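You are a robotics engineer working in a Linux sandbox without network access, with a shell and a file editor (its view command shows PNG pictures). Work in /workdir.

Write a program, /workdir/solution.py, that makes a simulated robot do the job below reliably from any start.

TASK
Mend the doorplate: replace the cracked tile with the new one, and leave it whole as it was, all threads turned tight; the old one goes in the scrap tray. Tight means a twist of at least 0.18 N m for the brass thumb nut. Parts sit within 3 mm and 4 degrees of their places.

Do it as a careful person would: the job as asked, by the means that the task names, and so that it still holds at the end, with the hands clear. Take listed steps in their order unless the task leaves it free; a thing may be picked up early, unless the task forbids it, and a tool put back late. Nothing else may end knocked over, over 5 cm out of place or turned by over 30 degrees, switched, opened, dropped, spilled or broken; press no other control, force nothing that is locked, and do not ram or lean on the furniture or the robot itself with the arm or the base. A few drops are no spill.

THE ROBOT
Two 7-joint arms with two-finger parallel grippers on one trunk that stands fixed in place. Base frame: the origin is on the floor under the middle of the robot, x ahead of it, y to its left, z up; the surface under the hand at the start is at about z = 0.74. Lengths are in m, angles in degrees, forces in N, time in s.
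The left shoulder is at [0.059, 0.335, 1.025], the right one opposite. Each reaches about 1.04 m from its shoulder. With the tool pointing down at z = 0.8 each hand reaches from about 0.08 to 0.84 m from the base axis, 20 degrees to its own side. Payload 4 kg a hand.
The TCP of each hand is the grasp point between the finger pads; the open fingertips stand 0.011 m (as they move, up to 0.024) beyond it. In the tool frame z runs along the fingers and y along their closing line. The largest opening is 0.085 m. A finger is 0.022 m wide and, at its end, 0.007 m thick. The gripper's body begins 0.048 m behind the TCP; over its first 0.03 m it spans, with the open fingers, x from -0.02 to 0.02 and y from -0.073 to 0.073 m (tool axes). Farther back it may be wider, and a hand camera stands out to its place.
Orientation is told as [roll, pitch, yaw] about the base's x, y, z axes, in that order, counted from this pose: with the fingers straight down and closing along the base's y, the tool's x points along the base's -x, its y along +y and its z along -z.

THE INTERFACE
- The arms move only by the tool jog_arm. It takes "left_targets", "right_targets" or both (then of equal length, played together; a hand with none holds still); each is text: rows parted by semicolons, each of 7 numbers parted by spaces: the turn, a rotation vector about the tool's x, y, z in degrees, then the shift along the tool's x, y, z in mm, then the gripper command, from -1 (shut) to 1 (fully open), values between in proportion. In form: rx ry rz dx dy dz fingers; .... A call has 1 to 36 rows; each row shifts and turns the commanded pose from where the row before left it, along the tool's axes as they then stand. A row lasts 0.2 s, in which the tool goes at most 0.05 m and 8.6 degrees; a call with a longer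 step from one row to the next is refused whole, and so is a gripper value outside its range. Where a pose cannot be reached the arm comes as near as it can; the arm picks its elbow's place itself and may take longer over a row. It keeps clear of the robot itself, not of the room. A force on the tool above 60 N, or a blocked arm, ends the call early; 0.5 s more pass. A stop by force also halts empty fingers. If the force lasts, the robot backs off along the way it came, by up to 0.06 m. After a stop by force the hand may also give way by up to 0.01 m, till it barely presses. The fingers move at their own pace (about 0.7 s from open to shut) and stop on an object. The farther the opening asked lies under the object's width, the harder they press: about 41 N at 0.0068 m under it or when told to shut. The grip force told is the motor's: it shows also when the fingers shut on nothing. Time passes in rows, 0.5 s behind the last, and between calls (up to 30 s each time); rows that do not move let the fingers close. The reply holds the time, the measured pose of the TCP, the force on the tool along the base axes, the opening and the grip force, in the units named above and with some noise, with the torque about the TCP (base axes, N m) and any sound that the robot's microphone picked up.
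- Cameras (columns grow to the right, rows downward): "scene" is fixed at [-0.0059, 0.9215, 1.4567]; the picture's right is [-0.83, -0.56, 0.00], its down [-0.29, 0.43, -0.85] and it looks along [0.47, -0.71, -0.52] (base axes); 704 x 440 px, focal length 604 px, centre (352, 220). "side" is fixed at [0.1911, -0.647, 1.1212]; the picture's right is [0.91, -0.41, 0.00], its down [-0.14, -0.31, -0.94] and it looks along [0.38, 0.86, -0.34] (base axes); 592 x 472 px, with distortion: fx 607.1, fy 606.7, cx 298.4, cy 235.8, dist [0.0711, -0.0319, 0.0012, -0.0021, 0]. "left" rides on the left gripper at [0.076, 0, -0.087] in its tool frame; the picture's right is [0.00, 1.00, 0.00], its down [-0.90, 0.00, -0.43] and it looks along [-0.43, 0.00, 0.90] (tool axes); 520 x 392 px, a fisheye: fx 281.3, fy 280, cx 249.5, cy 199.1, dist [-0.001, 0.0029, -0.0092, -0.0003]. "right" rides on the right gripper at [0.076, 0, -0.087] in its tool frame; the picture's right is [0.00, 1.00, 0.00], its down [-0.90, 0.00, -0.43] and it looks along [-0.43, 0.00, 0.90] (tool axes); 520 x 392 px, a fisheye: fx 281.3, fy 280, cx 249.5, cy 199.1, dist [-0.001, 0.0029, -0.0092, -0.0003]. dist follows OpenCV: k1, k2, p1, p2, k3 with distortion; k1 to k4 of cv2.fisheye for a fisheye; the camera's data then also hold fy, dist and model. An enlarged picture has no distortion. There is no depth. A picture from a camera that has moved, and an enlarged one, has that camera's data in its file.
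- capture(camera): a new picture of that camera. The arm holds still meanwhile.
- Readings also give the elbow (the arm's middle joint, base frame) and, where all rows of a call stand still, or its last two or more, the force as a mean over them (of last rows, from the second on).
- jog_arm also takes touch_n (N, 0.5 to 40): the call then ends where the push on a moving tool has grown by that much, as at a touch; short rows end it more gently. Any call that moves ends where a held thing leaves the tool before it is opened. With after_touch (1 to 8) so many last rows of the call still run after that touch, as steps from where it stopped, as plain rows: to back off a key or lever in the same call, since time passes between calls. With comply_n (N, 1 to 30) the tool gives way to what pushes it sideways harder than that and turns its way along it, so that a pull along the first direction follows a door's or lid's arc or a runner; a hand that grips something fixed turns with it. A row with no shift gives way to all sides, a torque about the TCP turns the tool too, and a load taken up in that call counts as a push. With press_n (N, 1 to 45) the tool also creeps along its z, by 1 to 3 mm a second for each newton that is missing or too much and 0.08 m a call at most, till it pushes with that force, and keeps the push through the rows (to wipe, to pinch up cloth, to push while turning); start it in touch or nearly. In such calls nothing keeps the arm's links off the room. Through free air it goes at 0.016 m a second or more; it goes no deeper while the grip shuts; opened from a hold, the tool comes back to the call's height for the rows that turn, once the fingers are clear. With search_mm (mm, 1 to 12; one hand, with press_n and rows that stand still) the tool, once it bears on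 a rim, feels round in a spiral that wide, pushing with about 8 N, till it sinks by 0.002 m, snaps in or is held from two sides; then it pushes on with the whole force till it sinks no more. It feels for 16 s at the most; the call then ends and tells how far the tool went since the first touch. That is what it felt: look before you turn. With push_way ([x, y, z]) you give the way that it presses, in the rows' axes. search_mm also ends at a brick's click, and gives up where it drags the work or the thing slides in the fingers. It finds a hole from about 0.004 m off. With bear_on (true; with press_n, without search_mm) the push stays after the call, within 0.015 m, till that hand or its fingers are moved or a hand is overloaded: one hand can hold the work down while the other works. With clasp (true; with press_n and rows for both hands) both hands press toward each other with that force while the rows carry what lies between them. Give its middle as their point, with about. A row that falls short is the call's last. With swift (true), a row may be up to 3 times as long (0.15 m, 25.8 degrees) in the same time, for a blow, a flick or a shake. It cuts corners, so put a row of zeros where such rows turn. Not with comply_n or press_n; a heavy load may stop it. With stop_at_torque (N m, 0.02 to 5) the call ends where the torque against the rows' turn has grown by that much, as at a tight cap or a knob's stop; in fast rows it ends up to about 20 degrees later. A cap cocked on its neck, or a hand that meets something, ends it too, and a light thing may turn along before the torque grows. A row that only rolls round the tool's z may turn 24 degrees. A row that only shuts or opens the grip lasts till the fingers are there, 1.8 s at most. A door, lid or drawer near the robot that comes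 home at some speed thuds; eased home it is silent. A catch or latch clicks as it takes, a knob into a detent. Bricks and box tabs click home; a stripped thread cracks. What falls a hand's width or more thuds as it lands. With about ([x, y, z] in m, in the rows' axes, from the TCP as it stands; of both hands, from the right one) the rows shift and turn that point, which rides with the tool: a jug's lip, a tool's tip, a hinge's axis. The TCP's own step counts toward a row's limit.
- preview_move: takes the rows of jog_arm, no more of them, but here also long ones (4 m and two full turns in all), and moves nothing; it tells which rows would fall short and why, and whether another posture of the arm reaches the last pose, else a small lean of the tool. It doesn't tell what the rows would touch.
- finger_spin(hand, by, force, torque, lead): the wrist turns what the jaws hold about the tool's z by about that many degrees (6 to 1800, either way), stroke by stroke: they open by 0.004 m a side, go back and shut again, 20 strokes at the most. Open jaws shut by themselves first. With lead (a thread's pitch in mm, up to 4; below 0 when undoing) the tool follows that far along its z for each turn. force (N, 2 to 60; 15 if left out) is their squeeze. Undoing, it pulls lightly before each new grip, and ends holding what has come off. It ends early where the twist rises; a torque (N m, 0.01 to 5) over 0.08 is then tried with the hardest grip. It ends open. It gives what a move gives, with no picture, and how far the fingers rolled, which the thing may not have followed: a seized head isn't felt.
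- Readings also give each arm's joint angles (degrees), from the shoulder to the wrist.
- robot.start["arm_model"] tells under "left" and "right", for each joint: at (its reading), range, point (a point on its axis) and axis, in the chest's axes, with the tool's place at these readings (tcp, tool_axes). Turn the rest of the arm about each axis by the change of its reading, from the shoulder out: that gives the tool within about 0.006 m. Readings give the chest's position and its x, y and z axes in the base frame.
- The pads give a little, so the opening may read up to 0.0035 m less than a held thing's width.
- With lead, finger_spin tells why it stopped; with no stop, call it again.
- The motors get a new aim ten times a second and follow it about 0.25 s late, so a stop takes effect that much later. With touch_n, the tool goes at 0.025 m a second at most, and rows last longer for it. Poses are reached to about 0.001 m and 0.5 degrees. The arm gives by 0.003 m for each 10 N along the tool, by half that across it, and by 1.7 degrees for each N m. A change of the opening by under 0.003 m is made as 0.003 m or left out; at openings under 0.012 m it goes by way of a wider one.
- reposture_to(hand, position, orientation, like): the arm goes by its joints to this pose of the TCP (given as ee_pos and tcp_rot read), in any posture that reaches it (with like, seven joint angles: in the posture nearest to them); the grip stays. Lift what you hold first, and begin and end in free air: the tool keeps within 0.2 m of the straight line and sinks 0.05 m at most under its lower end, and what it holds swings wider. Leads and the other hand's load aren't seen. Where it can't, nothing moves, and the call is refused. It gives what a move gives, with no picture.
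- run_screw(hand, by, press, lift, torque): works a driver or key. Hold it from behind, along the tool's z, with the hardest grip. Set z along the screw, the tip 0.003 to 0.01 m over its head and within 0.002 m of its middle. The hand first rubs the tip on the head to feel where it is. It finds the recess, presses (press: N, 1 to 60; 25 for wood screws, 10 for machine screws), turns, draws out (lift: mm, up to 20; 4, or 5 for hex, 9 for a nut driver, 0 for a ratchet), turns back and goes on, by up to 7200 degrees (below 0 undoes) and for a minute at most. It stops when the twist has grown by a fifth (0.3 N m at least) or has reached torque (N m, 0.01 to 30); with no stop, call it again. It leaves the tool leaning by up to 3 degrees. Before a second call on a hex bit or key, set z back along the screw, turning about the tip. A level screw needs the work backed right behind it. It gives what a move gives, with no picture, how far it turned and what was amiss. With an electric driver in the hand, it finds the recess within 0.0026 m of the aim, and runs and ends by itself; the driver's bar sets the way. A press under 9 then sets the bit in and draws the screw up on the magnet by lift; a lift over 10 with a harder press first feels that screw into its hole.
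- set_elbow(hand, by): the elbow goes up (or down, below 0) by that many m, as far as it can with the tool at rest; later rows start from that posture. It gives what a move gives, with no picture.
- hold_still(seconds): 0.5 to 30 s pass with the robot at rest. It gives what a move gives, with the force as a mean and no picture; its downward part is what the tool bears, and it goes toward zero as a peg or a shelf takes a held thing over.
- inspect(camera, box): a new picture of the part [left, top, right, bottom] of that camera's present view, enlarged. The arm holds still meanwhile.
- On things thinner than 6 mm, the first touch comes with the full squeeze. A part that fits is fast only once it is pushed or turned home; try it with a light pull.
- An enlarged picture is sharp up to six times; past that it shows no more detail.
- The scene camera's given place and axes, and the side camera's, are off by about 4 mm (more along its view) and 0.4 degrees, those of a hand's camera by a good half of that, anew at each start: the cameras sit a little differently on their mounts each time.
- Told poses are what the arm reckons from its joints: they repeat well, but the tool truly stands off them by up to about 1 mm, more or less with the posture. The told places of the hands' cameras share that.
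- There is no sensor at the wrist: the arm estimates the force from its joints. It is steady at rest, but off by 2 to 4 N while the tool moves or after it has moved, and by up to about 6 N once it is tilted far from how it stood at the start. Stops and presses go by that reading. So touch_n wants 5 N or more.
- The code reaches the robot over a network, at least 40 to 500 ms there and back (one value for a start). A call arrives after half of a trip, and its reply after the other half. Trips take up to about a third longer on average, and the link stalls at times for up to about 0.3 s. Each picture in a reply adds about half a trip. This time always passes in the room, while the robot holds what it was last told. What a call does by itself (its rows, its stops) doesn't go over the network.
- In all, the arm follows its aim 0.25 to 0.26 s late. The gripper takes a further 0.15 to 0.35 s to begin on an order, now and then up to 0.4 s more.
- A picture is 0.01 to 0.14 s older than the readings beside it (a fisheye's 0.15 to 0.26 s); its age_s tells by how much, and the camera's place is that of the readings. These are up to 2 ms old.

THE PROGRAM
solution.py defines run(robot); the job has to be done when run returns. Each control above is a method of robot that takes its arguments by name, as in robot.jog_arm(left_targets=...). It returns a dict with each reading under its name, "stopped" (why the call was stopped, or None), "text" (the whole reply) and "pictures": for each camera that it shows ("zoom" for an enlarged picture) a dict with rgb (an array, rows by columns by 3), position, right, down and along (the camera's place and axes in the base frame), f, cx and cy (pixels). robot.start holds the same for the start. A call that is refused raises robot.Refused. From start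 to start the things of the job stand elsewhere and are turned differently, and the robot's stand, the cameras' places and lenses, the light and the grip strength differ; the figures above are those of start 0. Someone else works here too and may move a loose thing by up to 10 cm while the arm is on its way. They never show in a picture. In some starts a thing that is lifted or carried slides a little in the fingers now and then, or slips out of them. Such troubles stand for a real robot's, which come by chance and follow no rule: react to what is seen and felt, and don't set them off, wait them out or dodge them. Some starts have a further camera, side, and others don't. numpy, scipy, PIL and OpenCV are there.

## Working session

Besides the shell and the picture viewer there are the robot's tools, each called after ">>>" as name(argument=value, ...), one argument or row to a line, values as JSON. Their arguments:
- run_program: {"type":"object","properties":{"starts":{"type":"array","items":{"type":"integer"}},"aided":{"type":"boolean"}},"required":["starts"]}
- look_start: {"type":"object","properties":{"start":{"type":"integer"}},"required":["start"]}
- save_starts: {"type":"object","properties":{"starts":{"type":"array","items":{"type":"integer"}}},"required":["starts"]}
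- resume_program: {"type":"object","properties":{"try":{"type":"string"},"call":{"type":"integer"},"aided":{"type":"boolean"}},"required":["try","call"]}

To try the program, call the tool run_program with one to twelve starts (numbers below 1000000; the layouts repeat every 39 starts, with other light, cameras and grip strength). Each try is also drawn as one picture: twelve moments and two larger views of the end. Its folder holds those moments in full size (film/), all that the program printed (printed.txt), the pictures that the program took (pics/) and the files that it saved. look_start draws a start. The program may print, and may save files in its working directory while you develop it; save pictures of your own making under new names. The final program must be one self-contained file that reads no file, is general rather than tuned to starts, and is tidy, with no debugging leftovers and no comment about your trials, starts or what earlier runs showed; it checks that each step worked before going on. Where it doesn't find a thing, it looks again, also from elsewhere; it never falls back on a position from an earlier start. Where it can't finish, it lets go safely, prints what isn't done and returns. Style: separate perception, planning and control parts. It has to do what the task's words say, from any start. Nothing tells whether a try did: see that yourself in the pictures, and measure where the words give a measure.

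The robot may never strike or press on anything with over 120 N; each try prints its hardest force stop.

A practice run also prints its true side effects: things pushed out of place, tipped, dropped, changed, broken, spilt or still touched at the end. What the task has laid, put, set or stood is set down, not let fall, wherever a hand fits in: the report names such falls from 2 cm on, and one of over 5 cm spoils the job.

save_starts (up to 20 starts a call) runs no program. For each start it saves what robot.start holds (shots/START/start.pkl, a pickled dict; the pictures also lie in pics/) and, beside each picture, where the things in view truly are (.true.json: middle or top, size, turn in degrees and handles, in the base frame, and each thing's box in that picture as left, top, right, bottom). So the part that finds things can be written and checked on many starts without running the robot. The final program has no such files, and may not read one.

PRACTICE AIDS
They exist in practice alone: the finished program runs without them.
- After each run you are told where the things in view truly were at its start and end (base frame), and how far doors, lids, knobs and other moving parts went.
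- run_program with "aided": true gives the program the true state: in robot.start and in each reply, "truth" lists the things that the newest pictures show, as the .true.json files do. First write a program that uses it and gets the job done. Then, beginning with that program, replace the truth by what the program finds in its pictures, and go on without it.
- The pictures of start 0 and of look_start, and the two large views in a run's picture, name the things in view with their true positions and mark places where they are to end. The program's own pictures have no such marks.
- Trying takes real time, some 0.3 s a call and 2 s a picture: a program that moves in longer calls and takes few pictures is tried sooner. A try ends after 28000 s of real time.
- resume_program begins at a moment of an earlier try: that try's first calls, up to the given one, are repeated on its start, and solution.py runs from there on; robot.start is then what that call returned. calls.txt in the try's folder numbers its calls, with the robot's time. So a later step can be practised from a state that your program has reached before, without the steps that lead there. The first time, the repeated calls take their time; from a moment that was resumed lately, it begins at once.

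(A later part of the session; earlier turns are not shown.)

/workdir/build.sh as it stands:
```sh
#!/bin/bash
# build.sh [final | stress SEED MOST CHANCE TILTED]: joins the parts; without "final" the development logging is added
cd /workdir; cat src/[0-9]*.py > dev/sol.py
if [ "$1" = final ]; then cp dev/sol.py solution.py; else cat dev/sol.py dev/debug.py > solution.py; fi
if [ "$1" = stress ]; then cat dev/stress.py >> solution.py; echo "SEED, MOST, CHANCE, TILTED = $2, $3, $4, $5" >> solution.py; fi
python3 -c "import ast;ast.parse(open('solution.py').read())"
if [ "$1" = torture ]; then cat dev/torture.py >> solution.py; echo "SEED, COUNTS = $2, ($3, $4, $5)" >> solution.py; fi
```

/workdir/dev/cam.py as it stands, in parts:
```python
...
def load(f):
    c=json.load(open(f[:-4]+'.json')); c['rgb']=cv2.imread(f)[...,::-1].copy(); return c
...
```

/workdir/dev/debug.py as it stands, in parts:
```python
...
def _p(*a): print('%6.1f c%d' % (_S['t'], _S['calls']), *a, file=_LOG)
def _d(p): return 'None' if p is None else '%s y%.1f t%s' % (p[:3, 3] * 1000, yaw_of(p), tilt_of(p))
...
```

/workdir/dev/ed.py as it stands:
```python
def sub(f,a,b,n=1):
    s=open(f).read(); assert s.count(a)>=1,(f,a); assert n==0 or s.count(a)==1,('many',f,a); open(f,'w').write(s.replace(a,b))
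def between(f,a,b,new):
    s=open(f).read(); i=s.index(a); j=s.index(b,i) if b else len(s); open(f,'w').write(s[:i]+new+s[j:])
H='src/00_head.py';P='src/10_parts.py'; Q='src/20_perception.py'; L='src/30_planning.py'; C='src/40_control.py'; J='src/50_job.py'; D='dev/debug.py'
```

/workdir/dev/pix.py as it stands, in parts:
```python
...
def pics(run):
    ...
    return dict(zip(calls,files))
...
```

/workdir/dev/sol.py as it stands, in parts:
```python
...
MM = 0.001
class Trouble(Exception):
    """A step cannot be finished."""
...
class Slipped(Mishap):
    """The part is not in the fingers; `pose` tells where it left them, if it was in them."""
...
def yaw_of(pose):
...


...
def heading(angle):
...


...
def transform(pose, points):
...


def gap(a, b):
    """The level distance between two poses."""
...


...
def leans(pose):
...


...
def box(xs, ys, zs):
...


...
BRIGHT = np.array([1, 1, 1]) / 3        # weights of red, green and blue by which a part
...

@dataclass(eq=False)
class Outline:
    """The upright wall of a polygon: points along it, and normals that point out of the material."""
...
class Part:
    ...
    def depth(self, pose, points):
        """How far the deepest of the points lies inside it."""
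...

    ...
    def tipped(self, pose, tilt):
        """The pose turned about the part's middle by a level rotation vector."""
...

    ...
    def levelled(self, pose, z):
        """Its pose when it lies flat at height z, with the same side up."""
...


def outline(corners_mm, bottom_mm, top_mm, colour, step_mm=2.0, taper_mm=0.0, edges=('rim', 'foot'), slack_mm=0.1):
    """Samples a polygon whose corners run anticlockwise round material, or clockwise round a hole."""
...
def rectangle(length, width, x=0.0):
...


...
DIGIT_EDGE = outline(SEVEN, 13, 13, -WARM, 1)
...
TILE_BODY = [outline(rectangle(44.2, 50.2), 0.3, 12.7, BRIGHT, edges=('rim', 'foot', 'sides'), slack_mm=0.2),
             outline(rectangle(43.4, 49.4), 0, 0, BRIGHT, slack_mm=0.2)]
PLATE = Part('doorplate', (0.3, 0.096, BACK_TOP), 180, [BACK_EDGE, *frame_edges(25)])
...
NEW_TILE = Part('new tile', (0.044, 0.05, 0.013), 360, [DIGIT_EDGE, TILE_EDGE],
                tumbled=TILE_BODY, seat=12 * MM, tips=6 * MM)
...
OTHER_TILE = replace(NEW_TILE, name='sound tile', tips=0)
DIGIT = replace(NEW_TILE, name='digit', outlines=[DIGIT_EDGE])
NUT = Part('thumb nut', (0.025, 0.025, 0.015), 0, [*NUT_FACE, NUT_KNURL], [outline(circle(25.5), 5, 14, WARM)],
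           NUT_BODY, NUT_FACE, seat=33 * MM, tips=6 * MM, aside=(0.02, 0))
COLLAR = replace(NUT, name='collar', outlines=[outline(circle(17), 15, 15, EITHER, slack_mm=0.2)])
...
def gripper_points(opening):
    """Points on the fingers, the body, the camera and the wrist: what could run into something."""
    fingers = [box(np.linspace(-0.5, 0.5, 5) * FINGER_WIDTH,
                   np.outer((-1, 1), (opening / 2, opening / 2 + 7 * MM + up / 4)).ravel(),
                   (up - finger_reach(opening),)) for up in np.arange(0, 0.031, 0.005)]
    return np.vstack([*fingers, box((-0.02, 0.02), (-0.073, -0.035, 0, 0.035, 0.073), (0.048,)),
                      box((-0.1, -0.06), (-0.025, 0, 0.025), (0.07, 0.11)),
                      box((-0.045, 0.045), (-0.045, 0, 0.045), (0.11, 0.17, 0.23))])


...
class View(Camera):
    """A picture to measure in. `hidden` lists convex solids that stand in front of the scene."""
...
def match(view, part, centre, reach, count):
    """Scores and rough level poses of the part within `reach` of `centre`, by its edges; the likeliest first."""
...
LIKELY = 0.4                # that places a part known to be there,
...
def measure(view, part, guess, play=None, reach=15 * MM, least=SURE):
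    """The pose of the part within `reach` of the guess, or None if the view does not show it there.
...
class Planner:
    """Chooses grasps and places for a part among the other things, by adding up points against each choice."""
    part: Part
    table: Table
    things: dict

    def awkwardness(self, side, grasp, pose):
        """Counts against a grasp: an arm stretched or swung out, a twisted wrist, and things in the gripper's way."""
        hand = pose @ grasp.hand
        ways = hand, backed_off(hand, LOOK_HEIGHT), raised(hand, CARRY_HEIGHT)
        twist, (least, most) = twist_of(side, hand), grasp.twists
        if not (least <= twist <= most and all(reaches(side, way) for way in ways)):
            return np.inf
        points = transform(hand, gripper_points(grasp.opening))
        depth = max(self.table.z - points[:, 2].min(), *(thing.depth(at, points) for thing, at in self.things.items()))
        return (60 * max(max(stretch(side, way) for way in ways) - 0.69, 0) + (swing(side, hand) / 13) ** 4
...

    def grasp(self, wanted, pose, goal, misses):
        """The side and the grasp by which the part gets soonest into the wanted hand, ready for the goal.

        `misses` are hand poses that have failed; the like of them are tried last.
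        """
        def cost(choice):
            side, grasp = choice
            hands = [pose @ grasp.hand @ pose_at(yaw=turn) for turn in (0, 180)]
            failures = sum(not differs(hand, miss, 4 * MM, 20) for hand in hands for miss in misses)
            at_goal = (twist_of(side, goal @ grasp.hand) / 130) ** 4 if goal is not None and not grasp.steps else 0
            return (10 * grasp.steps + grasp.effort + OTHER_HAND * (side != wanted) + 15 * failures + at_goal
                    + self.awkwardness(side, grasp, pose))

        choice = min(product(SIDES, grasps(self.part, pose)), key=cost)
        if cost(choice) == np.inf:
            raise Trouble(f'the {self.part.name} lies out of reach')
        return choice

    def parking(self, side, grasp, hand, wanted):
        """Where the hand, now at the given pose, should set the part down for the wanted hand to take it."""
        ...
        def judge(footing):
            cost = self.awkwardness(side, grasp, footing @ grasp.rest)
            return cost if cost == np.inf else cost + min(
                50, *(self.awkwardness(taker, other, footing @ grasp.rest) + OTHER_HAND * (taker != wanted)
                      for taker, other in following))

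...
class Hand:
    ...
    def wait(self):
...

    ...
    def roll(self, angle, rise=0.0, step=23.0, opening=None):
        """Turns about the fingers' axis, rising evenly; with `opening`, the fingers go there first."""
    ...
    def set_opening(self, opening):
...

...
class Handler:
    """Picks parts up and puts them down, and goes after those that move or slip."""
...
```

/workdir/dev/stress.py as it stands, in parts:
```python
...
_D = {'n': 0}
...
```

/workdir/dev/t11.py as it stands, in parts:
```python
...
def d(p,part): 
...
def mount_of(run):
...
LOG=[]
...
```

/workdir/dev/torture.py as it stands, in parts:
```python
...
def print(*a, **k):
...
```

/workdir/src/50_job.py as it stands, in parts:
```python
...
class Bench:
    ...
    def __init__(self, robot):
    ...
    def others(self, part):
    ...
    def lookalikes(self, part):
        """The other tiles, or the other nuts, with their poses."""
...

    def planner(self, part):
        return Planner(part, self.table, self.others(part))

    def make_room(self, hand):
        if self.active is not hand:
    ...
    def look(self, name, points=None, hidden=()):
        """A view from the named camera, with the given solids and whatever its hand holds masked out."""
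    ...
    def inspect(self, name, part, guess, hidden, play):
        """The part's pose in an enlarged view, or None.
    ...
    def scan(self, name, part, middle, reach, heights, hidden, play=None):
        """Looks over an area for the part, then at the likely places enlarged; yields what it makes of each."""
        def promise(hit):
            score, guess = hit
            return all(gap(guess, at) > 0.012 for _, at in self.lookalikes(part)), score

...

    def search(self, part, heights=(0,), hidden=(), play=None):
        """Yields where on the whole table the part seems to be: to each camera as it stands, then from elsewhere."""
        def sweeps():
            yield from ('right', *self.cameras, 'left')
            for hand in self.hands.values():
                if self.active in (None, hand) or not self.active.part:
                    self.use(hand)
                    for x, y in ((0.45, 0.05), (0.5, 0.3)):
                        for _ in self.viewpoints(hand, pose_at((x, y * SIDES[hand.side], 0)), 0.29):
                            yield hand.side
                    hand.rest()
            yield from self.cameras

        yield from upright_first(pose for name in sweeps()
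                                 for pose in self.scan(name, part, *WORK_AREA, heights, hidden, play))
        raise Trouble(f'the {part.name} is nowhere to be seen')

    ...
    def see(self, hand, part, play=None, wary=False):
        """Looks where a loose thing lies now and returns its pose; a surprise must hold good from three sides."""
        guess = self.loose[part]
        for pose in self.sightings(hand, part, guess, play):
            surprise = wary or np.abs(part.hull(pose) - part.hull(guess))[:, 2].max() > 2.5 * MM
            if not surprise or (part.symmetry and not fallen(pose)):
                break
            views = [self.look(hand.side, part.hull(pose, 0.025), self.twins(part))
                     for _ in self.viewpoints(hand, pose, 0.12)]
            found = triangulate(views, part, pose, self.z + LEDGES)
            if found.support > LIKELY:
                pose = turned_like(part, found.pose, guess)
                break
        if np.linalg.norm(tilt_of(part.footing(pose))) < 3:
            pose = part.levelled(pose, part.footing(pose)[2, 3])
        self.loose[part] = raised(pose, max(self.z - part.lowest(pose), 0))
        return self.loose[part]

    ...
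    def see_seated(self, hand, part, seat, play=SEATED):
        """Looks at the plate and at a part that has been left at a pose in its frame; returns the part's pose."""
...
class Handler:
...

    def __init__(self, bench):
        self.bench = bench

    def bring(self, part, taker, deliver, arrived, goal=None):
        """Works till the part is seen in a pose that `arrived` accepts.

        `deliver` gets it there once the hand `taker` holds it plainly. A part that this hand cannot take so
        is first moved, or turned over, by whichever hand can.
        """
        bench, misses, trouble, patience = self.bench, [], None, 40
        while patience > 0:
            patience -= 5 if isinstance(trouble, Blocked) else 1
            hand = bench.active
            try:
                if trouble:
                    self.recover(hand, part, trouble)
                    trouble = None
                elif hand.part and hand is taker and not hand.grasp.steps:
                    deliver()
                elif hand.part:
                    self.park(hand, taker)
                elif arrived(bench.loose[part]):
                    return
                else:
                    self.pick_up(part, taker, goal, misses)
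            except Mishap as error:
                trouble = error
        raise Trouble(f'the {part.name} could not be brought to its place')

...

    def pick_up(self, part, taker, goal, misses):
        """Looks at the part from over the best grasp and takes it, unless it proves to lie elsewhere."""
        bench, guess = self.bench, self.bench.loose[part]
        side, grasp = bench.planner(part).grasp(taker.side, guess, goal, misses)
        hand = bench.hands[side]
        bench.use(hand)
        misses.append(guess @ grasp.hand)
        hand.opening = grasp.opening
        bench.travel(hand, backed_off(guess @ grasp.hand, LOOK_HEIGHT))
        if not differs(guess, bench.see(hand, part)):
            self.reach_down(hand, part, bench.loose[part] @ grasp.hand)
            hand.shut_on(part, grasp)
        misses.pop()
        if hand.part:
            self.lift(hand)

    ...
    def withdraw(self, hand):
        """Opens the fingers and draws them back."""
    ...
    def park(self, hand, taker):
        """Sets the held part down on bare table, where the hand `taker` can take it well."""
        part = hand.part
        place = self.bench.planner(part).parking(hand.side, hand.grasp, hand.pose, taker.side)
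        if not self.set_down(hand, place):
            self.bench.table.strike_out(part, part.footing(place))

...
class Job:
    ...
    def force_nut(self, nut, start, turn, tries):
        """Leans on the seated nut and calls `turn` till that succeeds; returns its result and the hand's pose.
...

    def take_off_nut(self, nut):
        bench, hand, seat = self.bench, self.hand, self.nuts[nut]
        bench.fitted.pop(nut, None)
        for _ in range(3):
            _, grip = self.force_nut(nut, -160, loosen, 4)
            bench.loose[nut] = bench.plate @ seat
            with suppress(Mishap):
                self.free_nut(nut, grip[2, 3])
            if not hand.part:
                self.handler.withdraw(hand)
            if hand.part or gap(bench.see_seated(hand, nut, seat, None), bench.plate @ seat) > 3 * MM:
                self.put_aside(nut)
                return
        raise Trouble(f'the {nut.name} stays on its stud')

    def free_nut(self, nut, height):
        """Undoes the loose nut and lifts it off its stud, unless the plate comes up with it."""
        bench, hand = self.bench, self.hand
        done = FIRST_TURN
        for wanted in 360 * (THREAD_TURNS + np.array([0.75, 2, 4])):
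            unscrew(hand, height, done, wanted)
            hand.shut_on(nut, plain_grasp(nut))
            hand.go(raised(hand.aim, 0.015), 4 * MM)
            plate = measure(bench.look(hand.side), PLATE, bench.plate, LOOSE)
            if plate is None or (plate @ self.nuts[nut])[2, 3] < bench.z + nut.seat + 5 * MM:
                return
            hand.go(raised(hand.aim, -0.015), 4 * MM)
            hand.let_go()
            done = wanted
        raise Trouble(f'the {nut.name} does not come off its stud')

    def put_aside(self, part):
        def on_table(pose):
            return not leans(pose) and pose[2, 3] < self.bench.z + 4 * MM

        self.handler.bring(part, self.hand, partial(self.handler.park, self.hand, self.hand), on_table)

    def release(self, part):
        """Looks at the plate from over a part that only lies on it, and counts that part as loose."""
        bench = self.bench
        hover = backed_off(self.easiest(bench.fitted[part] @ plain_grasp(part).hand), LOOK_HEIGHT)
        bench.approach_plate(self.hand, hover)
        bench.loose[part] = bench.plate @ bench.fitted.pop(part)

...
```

View /workdir/pics/m1.png

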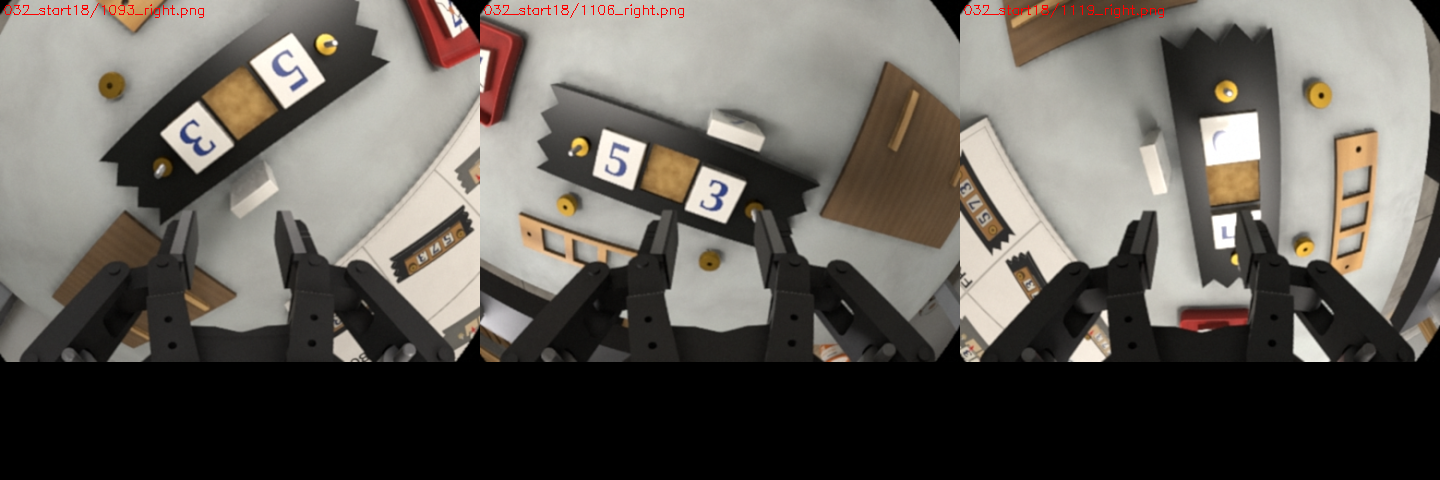

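```bash
cd /workdir; cat > dev/t35.py <<'EOF'
from t11 import *
run='032_start18'; M=mount_of(run); P=pics(run)
S=replace(NEW_TILE,size=(0.047,0.013,0.047),symmetry=180,rough=[outline(rectangle(47,13),47,47,BRIGHT)])
ims=[]
for c in (1027,1040,1053):
    v=View(load(P[c]),M)
    H=match(v,S,[0.614,-0.168,0.7398],0.2,3)
    print(c,[(round(float(s),2),p[:2,3]*1000,round(yaw_of(p))) for s,p in H])
    for s,p in H:
        g=NEW_TILE.levelled(NEW_TILE.tipped(p,90*heading(yaw_of(p))),0.7398)
        LOG.clear(); r=measure(v,NEW_TILE,g); print('     ',d(r,NEW_TILE),'%.2f'%max(o.support for o in LOG))
EOF
cd dev; python3 t35.py
```

```text
1027 [(0.78, array([ 647.6, -176.1]), 90), (0.73, array([ 573.7, -186.8]), 0), (0.72, array([581.8, -99.5]), 172)]
      mid [ 646.3 -176.3  764.4] low 739.4 up[10.   0.1  0. ] foot y-180 t[-0. -0.] 0.58
      mid [ 578.2 -174.5  749. ] low 725.0 up[0.5 9.8 2. ] foot y-93 t[11.4 -3.4] 0.81
      mid [582.2 -97.2 768. ] low 742.4 up[1.2 9.9 0.5] foot y-97 t[ 3.  -1.3] 1.00
1040 [(0.87, array([ 644.9, -176.1]), 90), (0.75, array([ 587.1, -189.5]), 0), (0.71, array([ 596.5, -102.2]), 172)]
      mid [ 645.7 -175.9  764.6] low 739.6 up[10.  -0.2  0. ] foot y179 t[ 0. -0.] 0.83
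      mid [ 586.8 -180.1  765.2] low 737.6 up[-10.    0.3  -0.3] foot y-2 t[-7.  -1.5] 0.79
      None 0.29
1053 [(0.77, array([ 646.2, -174.7]), 90), (0.63, array([533.4, -47.1]), 131), (0.62, array([ 585.8, -112.9]), 0)]
      mid [ 646.1 -177.   764.6] low 739.6 up[10.  -0.4  0. ] foot y178 t[-0.  -0.1] 0.69
      None 0.26
      None 0.36
```

```bash
cd /workdir; python3 - <<'EOF'
import sys; sys.path.insert(0,'dev')
from ed import *
sub(P,"DIGIT = replace(NEW_TILE, name='digit', outlines=[DIGIT_EDGE])\n","DIGIT = replace(NEW_TILE, name='digit', outlines=[DIGIT_EDGE])\nTILE_ON_EDGE = Part('tile on its edge', (0.047, 0.013, 0.047), 180, [outline(rectangle(47, 13), 47, 47, BRIGHT)])\n")
sub(P,"""    return np.vstack([*fingers, box((-0.02, 0.02), (-0.073, -0.035, 0, 0.035, 0.073), (0.048,)),
""","""    return np.vstack([*fingers, box((-0.02, 0.02), np.linspace(-0.073, 0.073, 19), (0.048, 0.056, 0.064, 0.072)),
""")
sub(Q,"""@dataclass
class Edges:""",'''def likely_places(view, part, middle, reach, levels, taken):
    """Poses worth a closer look for the part; last come those where one of the poses `taken` explains the match."""
    def promise(hit):
        score, pose = hit
        return all(gap(pose, other) > 0.012 for other in taken), score

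    hits = [hit for z in levels for hit in match(view, part, [*middle, z], reach, 4) if hit[0] > 0.28]
    places = [pose for _, pose in sorted(hits, key=promise, reverse=True)[:4]]
    if part.tumbled is TILE_BODY and len(levels) > 1:
        for _, pose in match(view, TILE_ON_EDGE, [*middle, levels[0]], reach, 1):
            places.append(part.levelled(part.tipped(pose, 90 * heading(yaw_of(pose))), levels[0]))
    return places


@dataclass
class Edges:''')
between(J,"        def promise(hit):","    def search(","""        whole, taken = self.look(name, hidden=hidden), [pose for _, pose in self.lookalikes(part)]
        for guess in likely_places(whole, part, middle, reach, self.z + np.array(heights), taken):
            yield self.inspect(name, part, guess, hidden, play)

""")
sub(J,"            if found.support > LIKELY:\n","            if found.support > LIKELY and PLATE.depth(self.plate, transform(found.pose, [part.middle])) < 0:\n")

# misses
sub(L,"""    things: dict

""","""    things: dict
    misses: list = ()           # hand poses at which a grasp has failed

""")
sub(L,'''    def grasp(self, wanted, pose, goal, misses):
        """The side and the grasp by which the part gets soonest into the wanted hand, ready for the goal.

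        `misses` are hand poses that have failed; the like of them are tried last.
        """
''','''    def grasp(self, wanted, pose, goal):
        """The side and the grasp by which the part gets soonest into the wanted hand, ready for the goal."""
''')
sub(L,"for hand in hands for miss in misses)","for hand in hands for miss in self.misses)")
sub(L,"""            cost = self.awkwardness(side, grasp, footing @ grasp.rest)
            return""","""            cost = self.awkwardness(side, grasp, footing @ grasp.rest)
            cost += 5 * sum(gap(footing, miss) < 0.06 for miss in self.misses)
            return""")
sub(J,"""    def planner(self, part):
        return Planner(part, self.table, self.others(part))

""","")
sub(J,"""    def __init__(self, bench):
        self.bench = bench

""","""    def __init__(self, bench):
        self.bench = bench
        self.misses = []

    def planner(self, part):
        return Planner(part, self.bench.table, self.bench.others(part), self.misses)

""")
sub(J,"""        bench, misses, trouble, patience = self.bench, [], None, 40
""","""        bench, trouble, patience = self.bench, None, 40
        self.misses.clear()
""")
sub(J,"self.pick_up(part, taker, goal, misses)","self.pick_up(part, taker, goal)")
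sub(J,"def pick_up(self, part, taker, goal, misses):","def pick_up(self, part, taker, goal):")
sub(J,"bench.planner(part).grasp(taker.side, guess, goal, misses)","self.planner(part).grasp(taker.side, guess, goal)")
sub(J,"        misses.append(guess","        self.misses.append(guess")
sub(J,"        misses.pop()","        self.misses.pop()")
sub(J,"self.bench.planner(part).parking(","self.planner(part).parking(")

# a nut that has dropped back on its stud
between(J,"    def take_off_nut(self, nut):","    def free_nut(",'''    def take_off_nut(self, nut):
        """Unscrews the nut and lays it on the table. If it drops back on its stud, the thread may have caught it."""
        bench, hand, seat = self.bench, self.hand, self.nuts[nut]

        def on_stud(pose):
            return gap(pose, bench.plate @ seat) < 3 * MM

        bench.fitted.pop(nut, None)
        for _ in range(4):
            _, grip = self.force_nut(nut, -160, loosen, 4)
            bench.loose[nut] = bench.plate @ seat
            with suppress(Mishap):
                self.free_nut(nut, grip[2, 3])
            if not hand.part:
                self.handler.withdraw(hand)
                bench.see_seated(hand, nut, seat, None)
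            self.put_aside(nut, unless=on_stud)
            if not on_stud(bench.loose[nut]):
                return
        raise Trouble(f'the {nut.name} stays on its stud')

''')
between(J,"    def put_aside(self, part):","    def release(",'''    def put_aside(self, part, unless=lambda pose: False):
        def done(pose):
            return unless(pose) or (not leans(pose) and pose[2, 3] < self.bench.z + 4 * MM)

        self.handler.bring(part, self.hand, partial(self.handler.park, self.hand, self.hand), done)

''')
EOF
./build.sh; awk 'length>120' src/*.py; grep -n "planner\|misses" src/50_job.py dev/debug.py dev/torture.py dev/t13.py | cut -c1-160
```

```text
src/50_job.py:200:        self.misses = []
src/50_job.py:202:    def planner(self, part):
src/50_job.py:203:        return Planner(part, self.bench.table, self.bench.others(part), self.misses)
src/50_job.py:212:        self.misses.clear()
src/50_job.py:246:        side, grasp = self.planner(part).grasp(taker.side, guess, goal)
src/50_job.py:249:        self.misses.append(guess @ grasp.hand)
src/50_job.py:255:        self.misses.pop()
src/50_job.py:309:        place = self.planner(part).parking(hand.side, hand.grasp, hand.pose, taker.side)
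src/50_job.py:452:            planner = Planner(PLATE, bench.table, bench.loose)
src/50_job.py:453:            self.slide_plate(lambda: planner.spot(bench.plate, [yaw_of(bench.plate)], too_far))
```

```bash
cd /workdir; python3 - <<'EOF'
import sys; sys.path.insert(0,'dev')
from ed import *
sub(J,"transform(found.pose, [part.middle])) < 0:","transform(found.pose, [part.middle])) < 2 * MM:")
open('dev/stress.py','a').write('''
_park = Handler.park
def _park_drop(hd, h, taker):
    if TILTED < 0 and not h.part.symmetry and h.part.name not in _D:
        _D[h.part.name] = 1; part, shut, pose = h.part, h.opening, h.part_pose
        h.part = None; h.opening = h.width + 0.012; h.roll(-25); h.wait(); h.set_opening(shut)
        _p('FORCED DROP on stud', part.name, _d(pose))
        raise Slipped(f'the {part.name} was dropped for practice', pose)
    return _park(hd, h, taker)
Handler.park = _park_drop
''')
EOF
./build.sh stress 1 0 0 -1; awk 'length>120' src/*.py
```

```text
(no output)
```

>>> run_program(
  starts=[17],
  aided=true,
)

```text
start 17: the program ran to its end; ended at 525 s after 250 calls; force stops 0; side effects: scrap tray was pushed out of place; picture: runs/033_start17/film.png
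truly, at the start (base frame, m): doorplate back middle [0.542, 0.039, 0.762], turned -134.0 degrees; new tile middle [0.624, -0.214, 0.754], turned 76.0 degrees; number five tile middle [0.576, 0.075, 0.758], turned -134.0 degrees; number three tile middle [0.508, 0.004, 0.758], turned -134.0 degrees; tile frame middle [0.542, 0.039, 0.769], turned -134.0 degrees; brass thumb nut middle [0.605, 0.105, 0.78], turned -134.0 degrees; brass thumb nut middle [0.478, -0.026, 0.78], turned -134.0 degrees; cracked tile middle [0.542, 0.039, 0.758], turned -134.0 degrees; scrap tray top [0.667, 0.311, 0.744], turned -81.0 degrees; tile board middle [0.673, -0.297, 0.748], turned -90.0 degrees; scrap tray middle [0.667, 0.311, 0.752], turned -81.0 degrees; doorplate leaflet middle [0.857, 0.077, 0.873], turned -86.0 degrees
truly, at the end (base frame, m): doorplate back middle [0.606, 0.198, 0.762], turned 94.0 degrees; new tile middle [0.624, -0.214, 0.754], turned 76.0 degrees; number five tile middle [0.61, 0.149, 0.758], turned 95.0 degrees; number three tile middle [0.602, 0.246, 0.758], turned 94.0 degrees; tile frame middle [0.606, 0.198, 0.769], turned 94.0 degrees; brass thumb nut middle [0.528, 0.159, 0.747], turned -42.0 degrees; brass thumb nut middle [0.599, 0.288, 0.78], turned 94.0 degrees; cracked tile middle [0.606, 0.197, 0.758], turned 94.0 degrees; scrap tray top [0.516, 0.397, 0.744], turned -129.0 degrees; scrap tray middle [0.516, 0.397, 0.752], turned -129.0 degrees; green plaque middle [0.221, -0.7, 0.957], turned -180.0 degrees; tile board middle [0.673, -0.297, 0.748], turned -90.0 degrees
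Trying again, because the left thumb nut was dropped for practice.
Stopped because the right thumb nut does not turn as it should. Not done: taking off the right thumb nut, taking off the frame, putting the cracked tile in the scrap tray, fitting the new tile, fitting the frame, fitting the left thumb nut, fitting the right thumb nut, tightening the left thumb nut, tightening the right thumb nut, leaving the doorplate where it lay.
sim 525 s, real 745 s, tucks 1
```

```bash
cd /workdir; awk '{c=substr($2,2)+0} c>=20' runs/033_start17/log.txt | grep -v "      fit\|      match\|^ *File\|^    [a-z~^ ]\|MEASURE F\| rest " | grep -v "turn [23][0-9][0-9] " | sed 's/ t\[-0\.  0\.\]//; s/up\[ 0\.  0\. 10\.\]//; s/  */ /g' | cut -c1-150 | head -50
```

```text
 23.2 c20 ELBOW left jog_arm [ 273.9 533. 1325. ]
 63.9 c37 feel right short 9.6 xy[ 1.5 -0.3] F[-1. -0.7 1.1] w75.2 touch j[34 57 -8 68 8 56 4]
 65.0 c38 level 739.6
 65.0 c38 == taking off the left thumb nut [541.4 39. 739.6] y-133.9
 76.5 c43 feel right short -0.2 xy[-0.1 -0.3] F[-0.3 0.3 1.2] w40.4 j[ 46 69 28 36 -26 79 -163]
 84.5 c48 turn 30 yaw -261 w24.0 z802.5 F[-0.4 -1.7 7. ] T0.23 j7 -117
 192.7 c75 turn 195 yaw -111 w24.0 z808.8 F[-0.9 0.5 -0.6] T0.05 j7 18
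 193.4 c76 shut left thumb nut w24.0 f40 [604.1 104.4 808.8] y-111.2 t[-0.1 -0.1]
 199.8 c82 FORCED DROP on stud left thumb nut [604.1 104.3 793.5] y-111.2 t[-0.1 -0.1]
 224.8 c102 TRI 0.81 from mid [606.8 103.1 780.3] low 772.8 up[-0. 0. 10.] foot y-111.2 t[-0. -0.]
 224.8 c102 see left thumb nut mid [604. 104. 786.5] low 779.0 foot y-111.2 TRUTH brass t err [ 0. -0. 0.5] tilt 0
 224.8 c102 RECOVERED from: the left thumb nut was dropped for practice
 238.3 c107 feel right short 0.1 xy[-0.2 -0. ] F[-0.5 -0.2 1.9] w40.0 j[ 40 68 5 36 -5 77 -169]
 242.9 c110 turn 30 yaw -283 w25.6 z801.0 F[-1.4 -0.1 6.3] T0.01 j7 -141
 355.1 c140 shut left thumb nut w24.0 f39 [603.4 103.5 809.2] y-64.8 t[0.2 0.2]
 357.5 c143 parking mid [529.4 159. 747.1] low 739.6 foot y-64.8 hand [529.4 159. 769.7] y-64.8 t[-0. 0.]
 359.9 c146 hold [ 0.8 0.4 -28.7] y-0.0 t[ 0.2 -0.3]
 367.7 c150 feel right short 6.7 xy[-1.1 -0.1] F[1. 1. 0.7] w24.0 touch j[ 33 72 -44 45 43 74 52]
 372.0 c155 see left thumb nut mid [528.5 158.6 747.2] low 739.7 foot y-64.8 TRUTH brass t err [ 0.5 -0.4 0.2] tilt 0
 372.0 c155 == taking off the right thumb nut [542.3 36.6 739.6] y-132.5
 401.5 c175 feel right short -0.5 xy[ 0.6 -0.1] F[-1.2 2.3 1.8] w41.2 j[ 37 70 -5 30 4 80 -125]
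 413.9 c184 BLOCKED the right hand cannot reach its goal ('j[ 44 81 -24 1 24 98 50]', '[583.9 174.9 832.8] y-85.4 t[ 0.3 -0.3]', 'aim', '[605.5 197.1 
 417.6 c188 SLID to [605.9 196.9 739.6] y-85.3
 436.2 c198 feel right short 0.2 xy[-0.2 0.1] F[-0.1 -0.3 -0.7] w40.0 j[ 42 69 17 32 -16 79 -163]
 450.0 c207 BLOCKED the right hand cannot reach its goal ('j[ 44 80 -10 1 10 98 50]', '[584.7 177.7 833.1] y-85.7 t[ 0.7 -0.5]', 'aim', '[605.6 197. 8
 453.6 c211 SLID to [605.5 196.8 739.6] y-85.3
 472.4 c221 feel right short 0.0 xy[0.9 0.4] F[ 0. -0.1 0.8] w40.4 j[ 45 70 27 34 -26 79 -160]
 486.8 c230 BLOCKED the right hand cannot reach its goal ('j[44 80 6 1 -6 97 51]', '[588.4 180.1 831.9] y-85.6 t[ 1.3 -1. ]', 'aim', '[605.6 197. 824.
 490.4 c234 SLID to [605.8 196.9 739.6] y-85.3
 504.7 c241 feel right short 0.3 xy[0.9 1.4] F[-0.3 1.2 0.5] w40.8 j[ 49 71 44 36 -42 81 -156]
 507.9 c244 Traceback (most recent call last):
 524.6 c250 end
```

```bash
cd /workdir; awk '{c=substr($2,2)+0} c>=155 && c<=198' runs/033_start17/log.txt | cut -c1-220 | head -30; sed -n '155,190p' runs/033_start17/calls.txt | cut -c1-150
```

```text
 372.0 c155       fit left thumb nut 0.90 [528.5 158.6 739.7] y-64.8 t[ 0. -0.] d[-0.9 -0.4  0. ]
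 372.0 c155       fit collar 0.00 [528.5 158.6 739.7] y-64.8 t[ 0. -0.] d[0. 0. 0.]
 372.0 c155   see left thumb nut mid [528.5 158.6 747.2] low 739.7 up[ 0.  0. 10.] foot y-64.8 t[-0.  0.]   TRUTH brass t err [ 0.5 -0.4  0.2] tilt 0
 372.0 c155 == taking off the right thumb nut [542.3  36.6 739.6] y-132.5 t[-0.  0.]
 379.9 c158       fit doorplate 0.00 [542.9  36.2 739.6] y-132.7 t[-0.  0.] d[ 0.6 -0.5 -0. ]
 379.9 c158     MEASURE FAILED doorplate
 383.1 c161       fit doorplate 0.01 [543.3  33.8 739.6] y-131.7 t[-0.  0.] d[ 1.1 -2.8 -0. ]
 383.1 c161     MEASURE FAILED doorplate
 384.3 c163       match doorplate r0.20 0.21[609.8 191.6] 0.15[614.8  39.1] 0.14[614.8  94.1] 0.10[557.3 161.6]
 389.3 c166       fit doorplate 0.01 [545.6  34.8 739.6] y-131.4 t[0. 0.] d[ 3.3 -1.8  0. ]
 389.3 c166     MEASURE FAILED doorplate
 390.5 c168       match doorplate r0.20 0.33[602.3 196.6] 0.25[607.3 146.6] 0.19[612.3  96.6] 0.15[614.8 -50.9]
 391.8 c170       fit doorplate 0.84 [604.4 196.9 739.5] y94.6 t[-0.3  0.2] d[ 2.1  0.3 -0.1]
 391.8 c170       fit doorplate 0.84 [604.4 196.9 739.5] y94.6 t[-0.3  0.2] d[-0.4  0.3 -0.1]
 396.9 c173       fit doorplate 0.79 [604.7 197.3 739.9] y-85.4 t[0.1 0.1] d[0.3 0.3 0.3]
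 396.9 c173       fit doorplate 0.49 [604.4 200.  739.9] y-85.4 t[0.1 0.1] d[0.1 0.6 0.3]
 401.5 c175   feel right short -0.5 xy[ 0.6 -0.1] F[-1.2  2.3  1.8] w41.2 j[  37   70   -5   30    4   80 -125]
 410.6 c181       fit doorplate 0.99 [605.5 197.  739.7] y-85.3 t[-0.2  0.1] d[ 0.9 -0.2  0.1]
 413.9 c184 BLOCKED the right hand cannot reach its goal ('j[ 44  81 -24   1  24  98  50]', '[583.9 174.9 832.8] y-85.4 t[ 0.3 -0.3]', 'aim', '[605.5 197.1 824.6] y-85.3 t[ 0. -0.]')
 417.6 c188       fit doorplate 0.79 [605.9 196.9 739.4] y-85.3 t[-0.2  0.2] d[ 0.3 -0.1 -0.2]
 417.6 c188       fit doorplate 0.79 [605.9 196.9 739.4] y-85.3 t[-0.1  0.1] d[-2.2 -0.1 -0.2]
 417.6 c188   SLID to [605.9 196.9 739.6] y-85.3 t[-0.  0.]
 427.1 c193       fit doorplate 0.52 [604.9 197.7 739.4] y-85.3 t[0.  0.1] d[-0.9  0.8 -0.3]
 427.1 c193       fit doorplate 0.28 [605.3 193.3 739.4] y-85.3 t[-0.   0.1] d[-0.6 -1.1 -0.3]
 427.1 c193     MEASURE FAILED doorplate
 430.2 c196       fit doorplate 0.82 [604.6 197.5 740. ] y-85.4 t[0. 0.] d[-1.3  0.7  0.4]
 430.2 c196       fit doorplate 0.82 [604.6 197.5 740. ] y-85.4 t[0. 0.] d[-1.3  0.7  0.4]
 436.2 c198   feel right short 0.2 xy[-0.2  0.1] F[-0.1 -0.3 -0.7] w40.0 j[  42   69   17   32  -16   79 -163]
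155 372.1 s inspect
156 378.9 s jog_arm
157 379.9 s hold_still
158 380.0 s inspect
159 382.0 s jog_arm
160 383.1 s hold_still
161 383.1 s inspect
162 384.3 s hold_still
163 384.3 s capture
164 388.3 s jog_arm
165 389.3 s hold_still
166 389.4 s inspect
167 390.5 s hold_still
168 390.6 s capture
169 391.8 s hold_still
170 391.8 s inspect
171 395.9 s jog_arm
172 396.9 s hold_still
173 396.9 s inspect
174 398.0 s jog_arm
175 401.5 s jog_arm
176 402.7 s jog_arm
177 403.6 s jog_arm
178 404.4 s jog_arm
179 409.5 s jog_arm
180 410.6 s hold_still
181 410.6 s inspect
182 412.0 s jog_arm
183 413.1 s hold_still
184 413.9 s jog_arm
185 415.3 s jog_arm
186 416.5 s jog_arm
187 417.6 s hold_still
188 417.6 s inspect
189 424.1 s jog_arm
190 425.2 s hold_still
```

View /workdir/runs/033_start17/table.png

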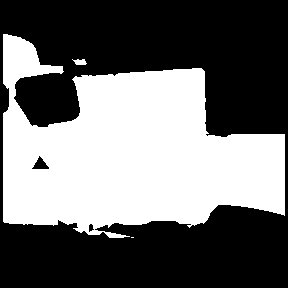

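```bash
cd /workdir; ls; wc -l src/*.py; cat build.sh; cat dev/brief.sh; ls runs | tail -20
```

```text
build.sh
dev
list.txt
mont.py
pics
runs
shots
solution.py
src
src_016
src_017
src_020
src_023
src_026
start0
tools_list.py
tools_list2.py
  122 src/00_head.py
  185 src/10_parts.py
  444 src/20_perception.py
  234 src/30_planning.py
  293 src/40_control.py
  646 src/50_job.py
 1924 total
#!/bin/bash
# build.sh [final | stress SEED MOST CHANCE TILTED]: joins the parts; without "final" the development logging is added
cd /workdir; cat src/[0-9]*.py > dev/sol.py
if [ "$1" = final ]; then cp dev/sol.py solution.py; else cat dev/sol.py dev/debug.py > solution.py; fi
if [ "$1" = stress ]; then cat dev/stress.py >> solution.py; echo "SEED, MOST, CHANCE, TILTED = $2, $3, $4, $5" >> solution.py; fi
python3 -c "import ast;ast.parse(open('solution.py').read())"
if [ "$1" = torture ]; then cat dev/torture.py >> solution.py; echo "SEED, COUNTS = $2, ($3, $4, $5)" >> solution.py; fi
#!/bin/bash
# brief.sh RUN [from [to]]: the log without the fits
grep -v "      fit\|      match\|^ *File\|^    [a-z~^ ]\|  turn \|MEASURE F" /workdir/runs/$1/log.txt | awk -v a=${2:-0} -v b=${3:-99999} '{c=substr($2,2)+0} c>=a && c<=b' | sed 's/(right hand): the held.*//; s/(left hand): the held.*//; s/ t\[-0\.  0\.\]//; s/up\[ 0\.  0\. 10\.\]//; s/  */ /g' | cut -c1-170
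030_start21
030_start22
030_start30
030_start38
030_start5
030_start8
030_start9
031_start38
032_start0
032_start1
032_start17
032_start18
032_start19
032_start21
032_start22
032_start30
032_start5
032_start8
032_start9
033_start17
```

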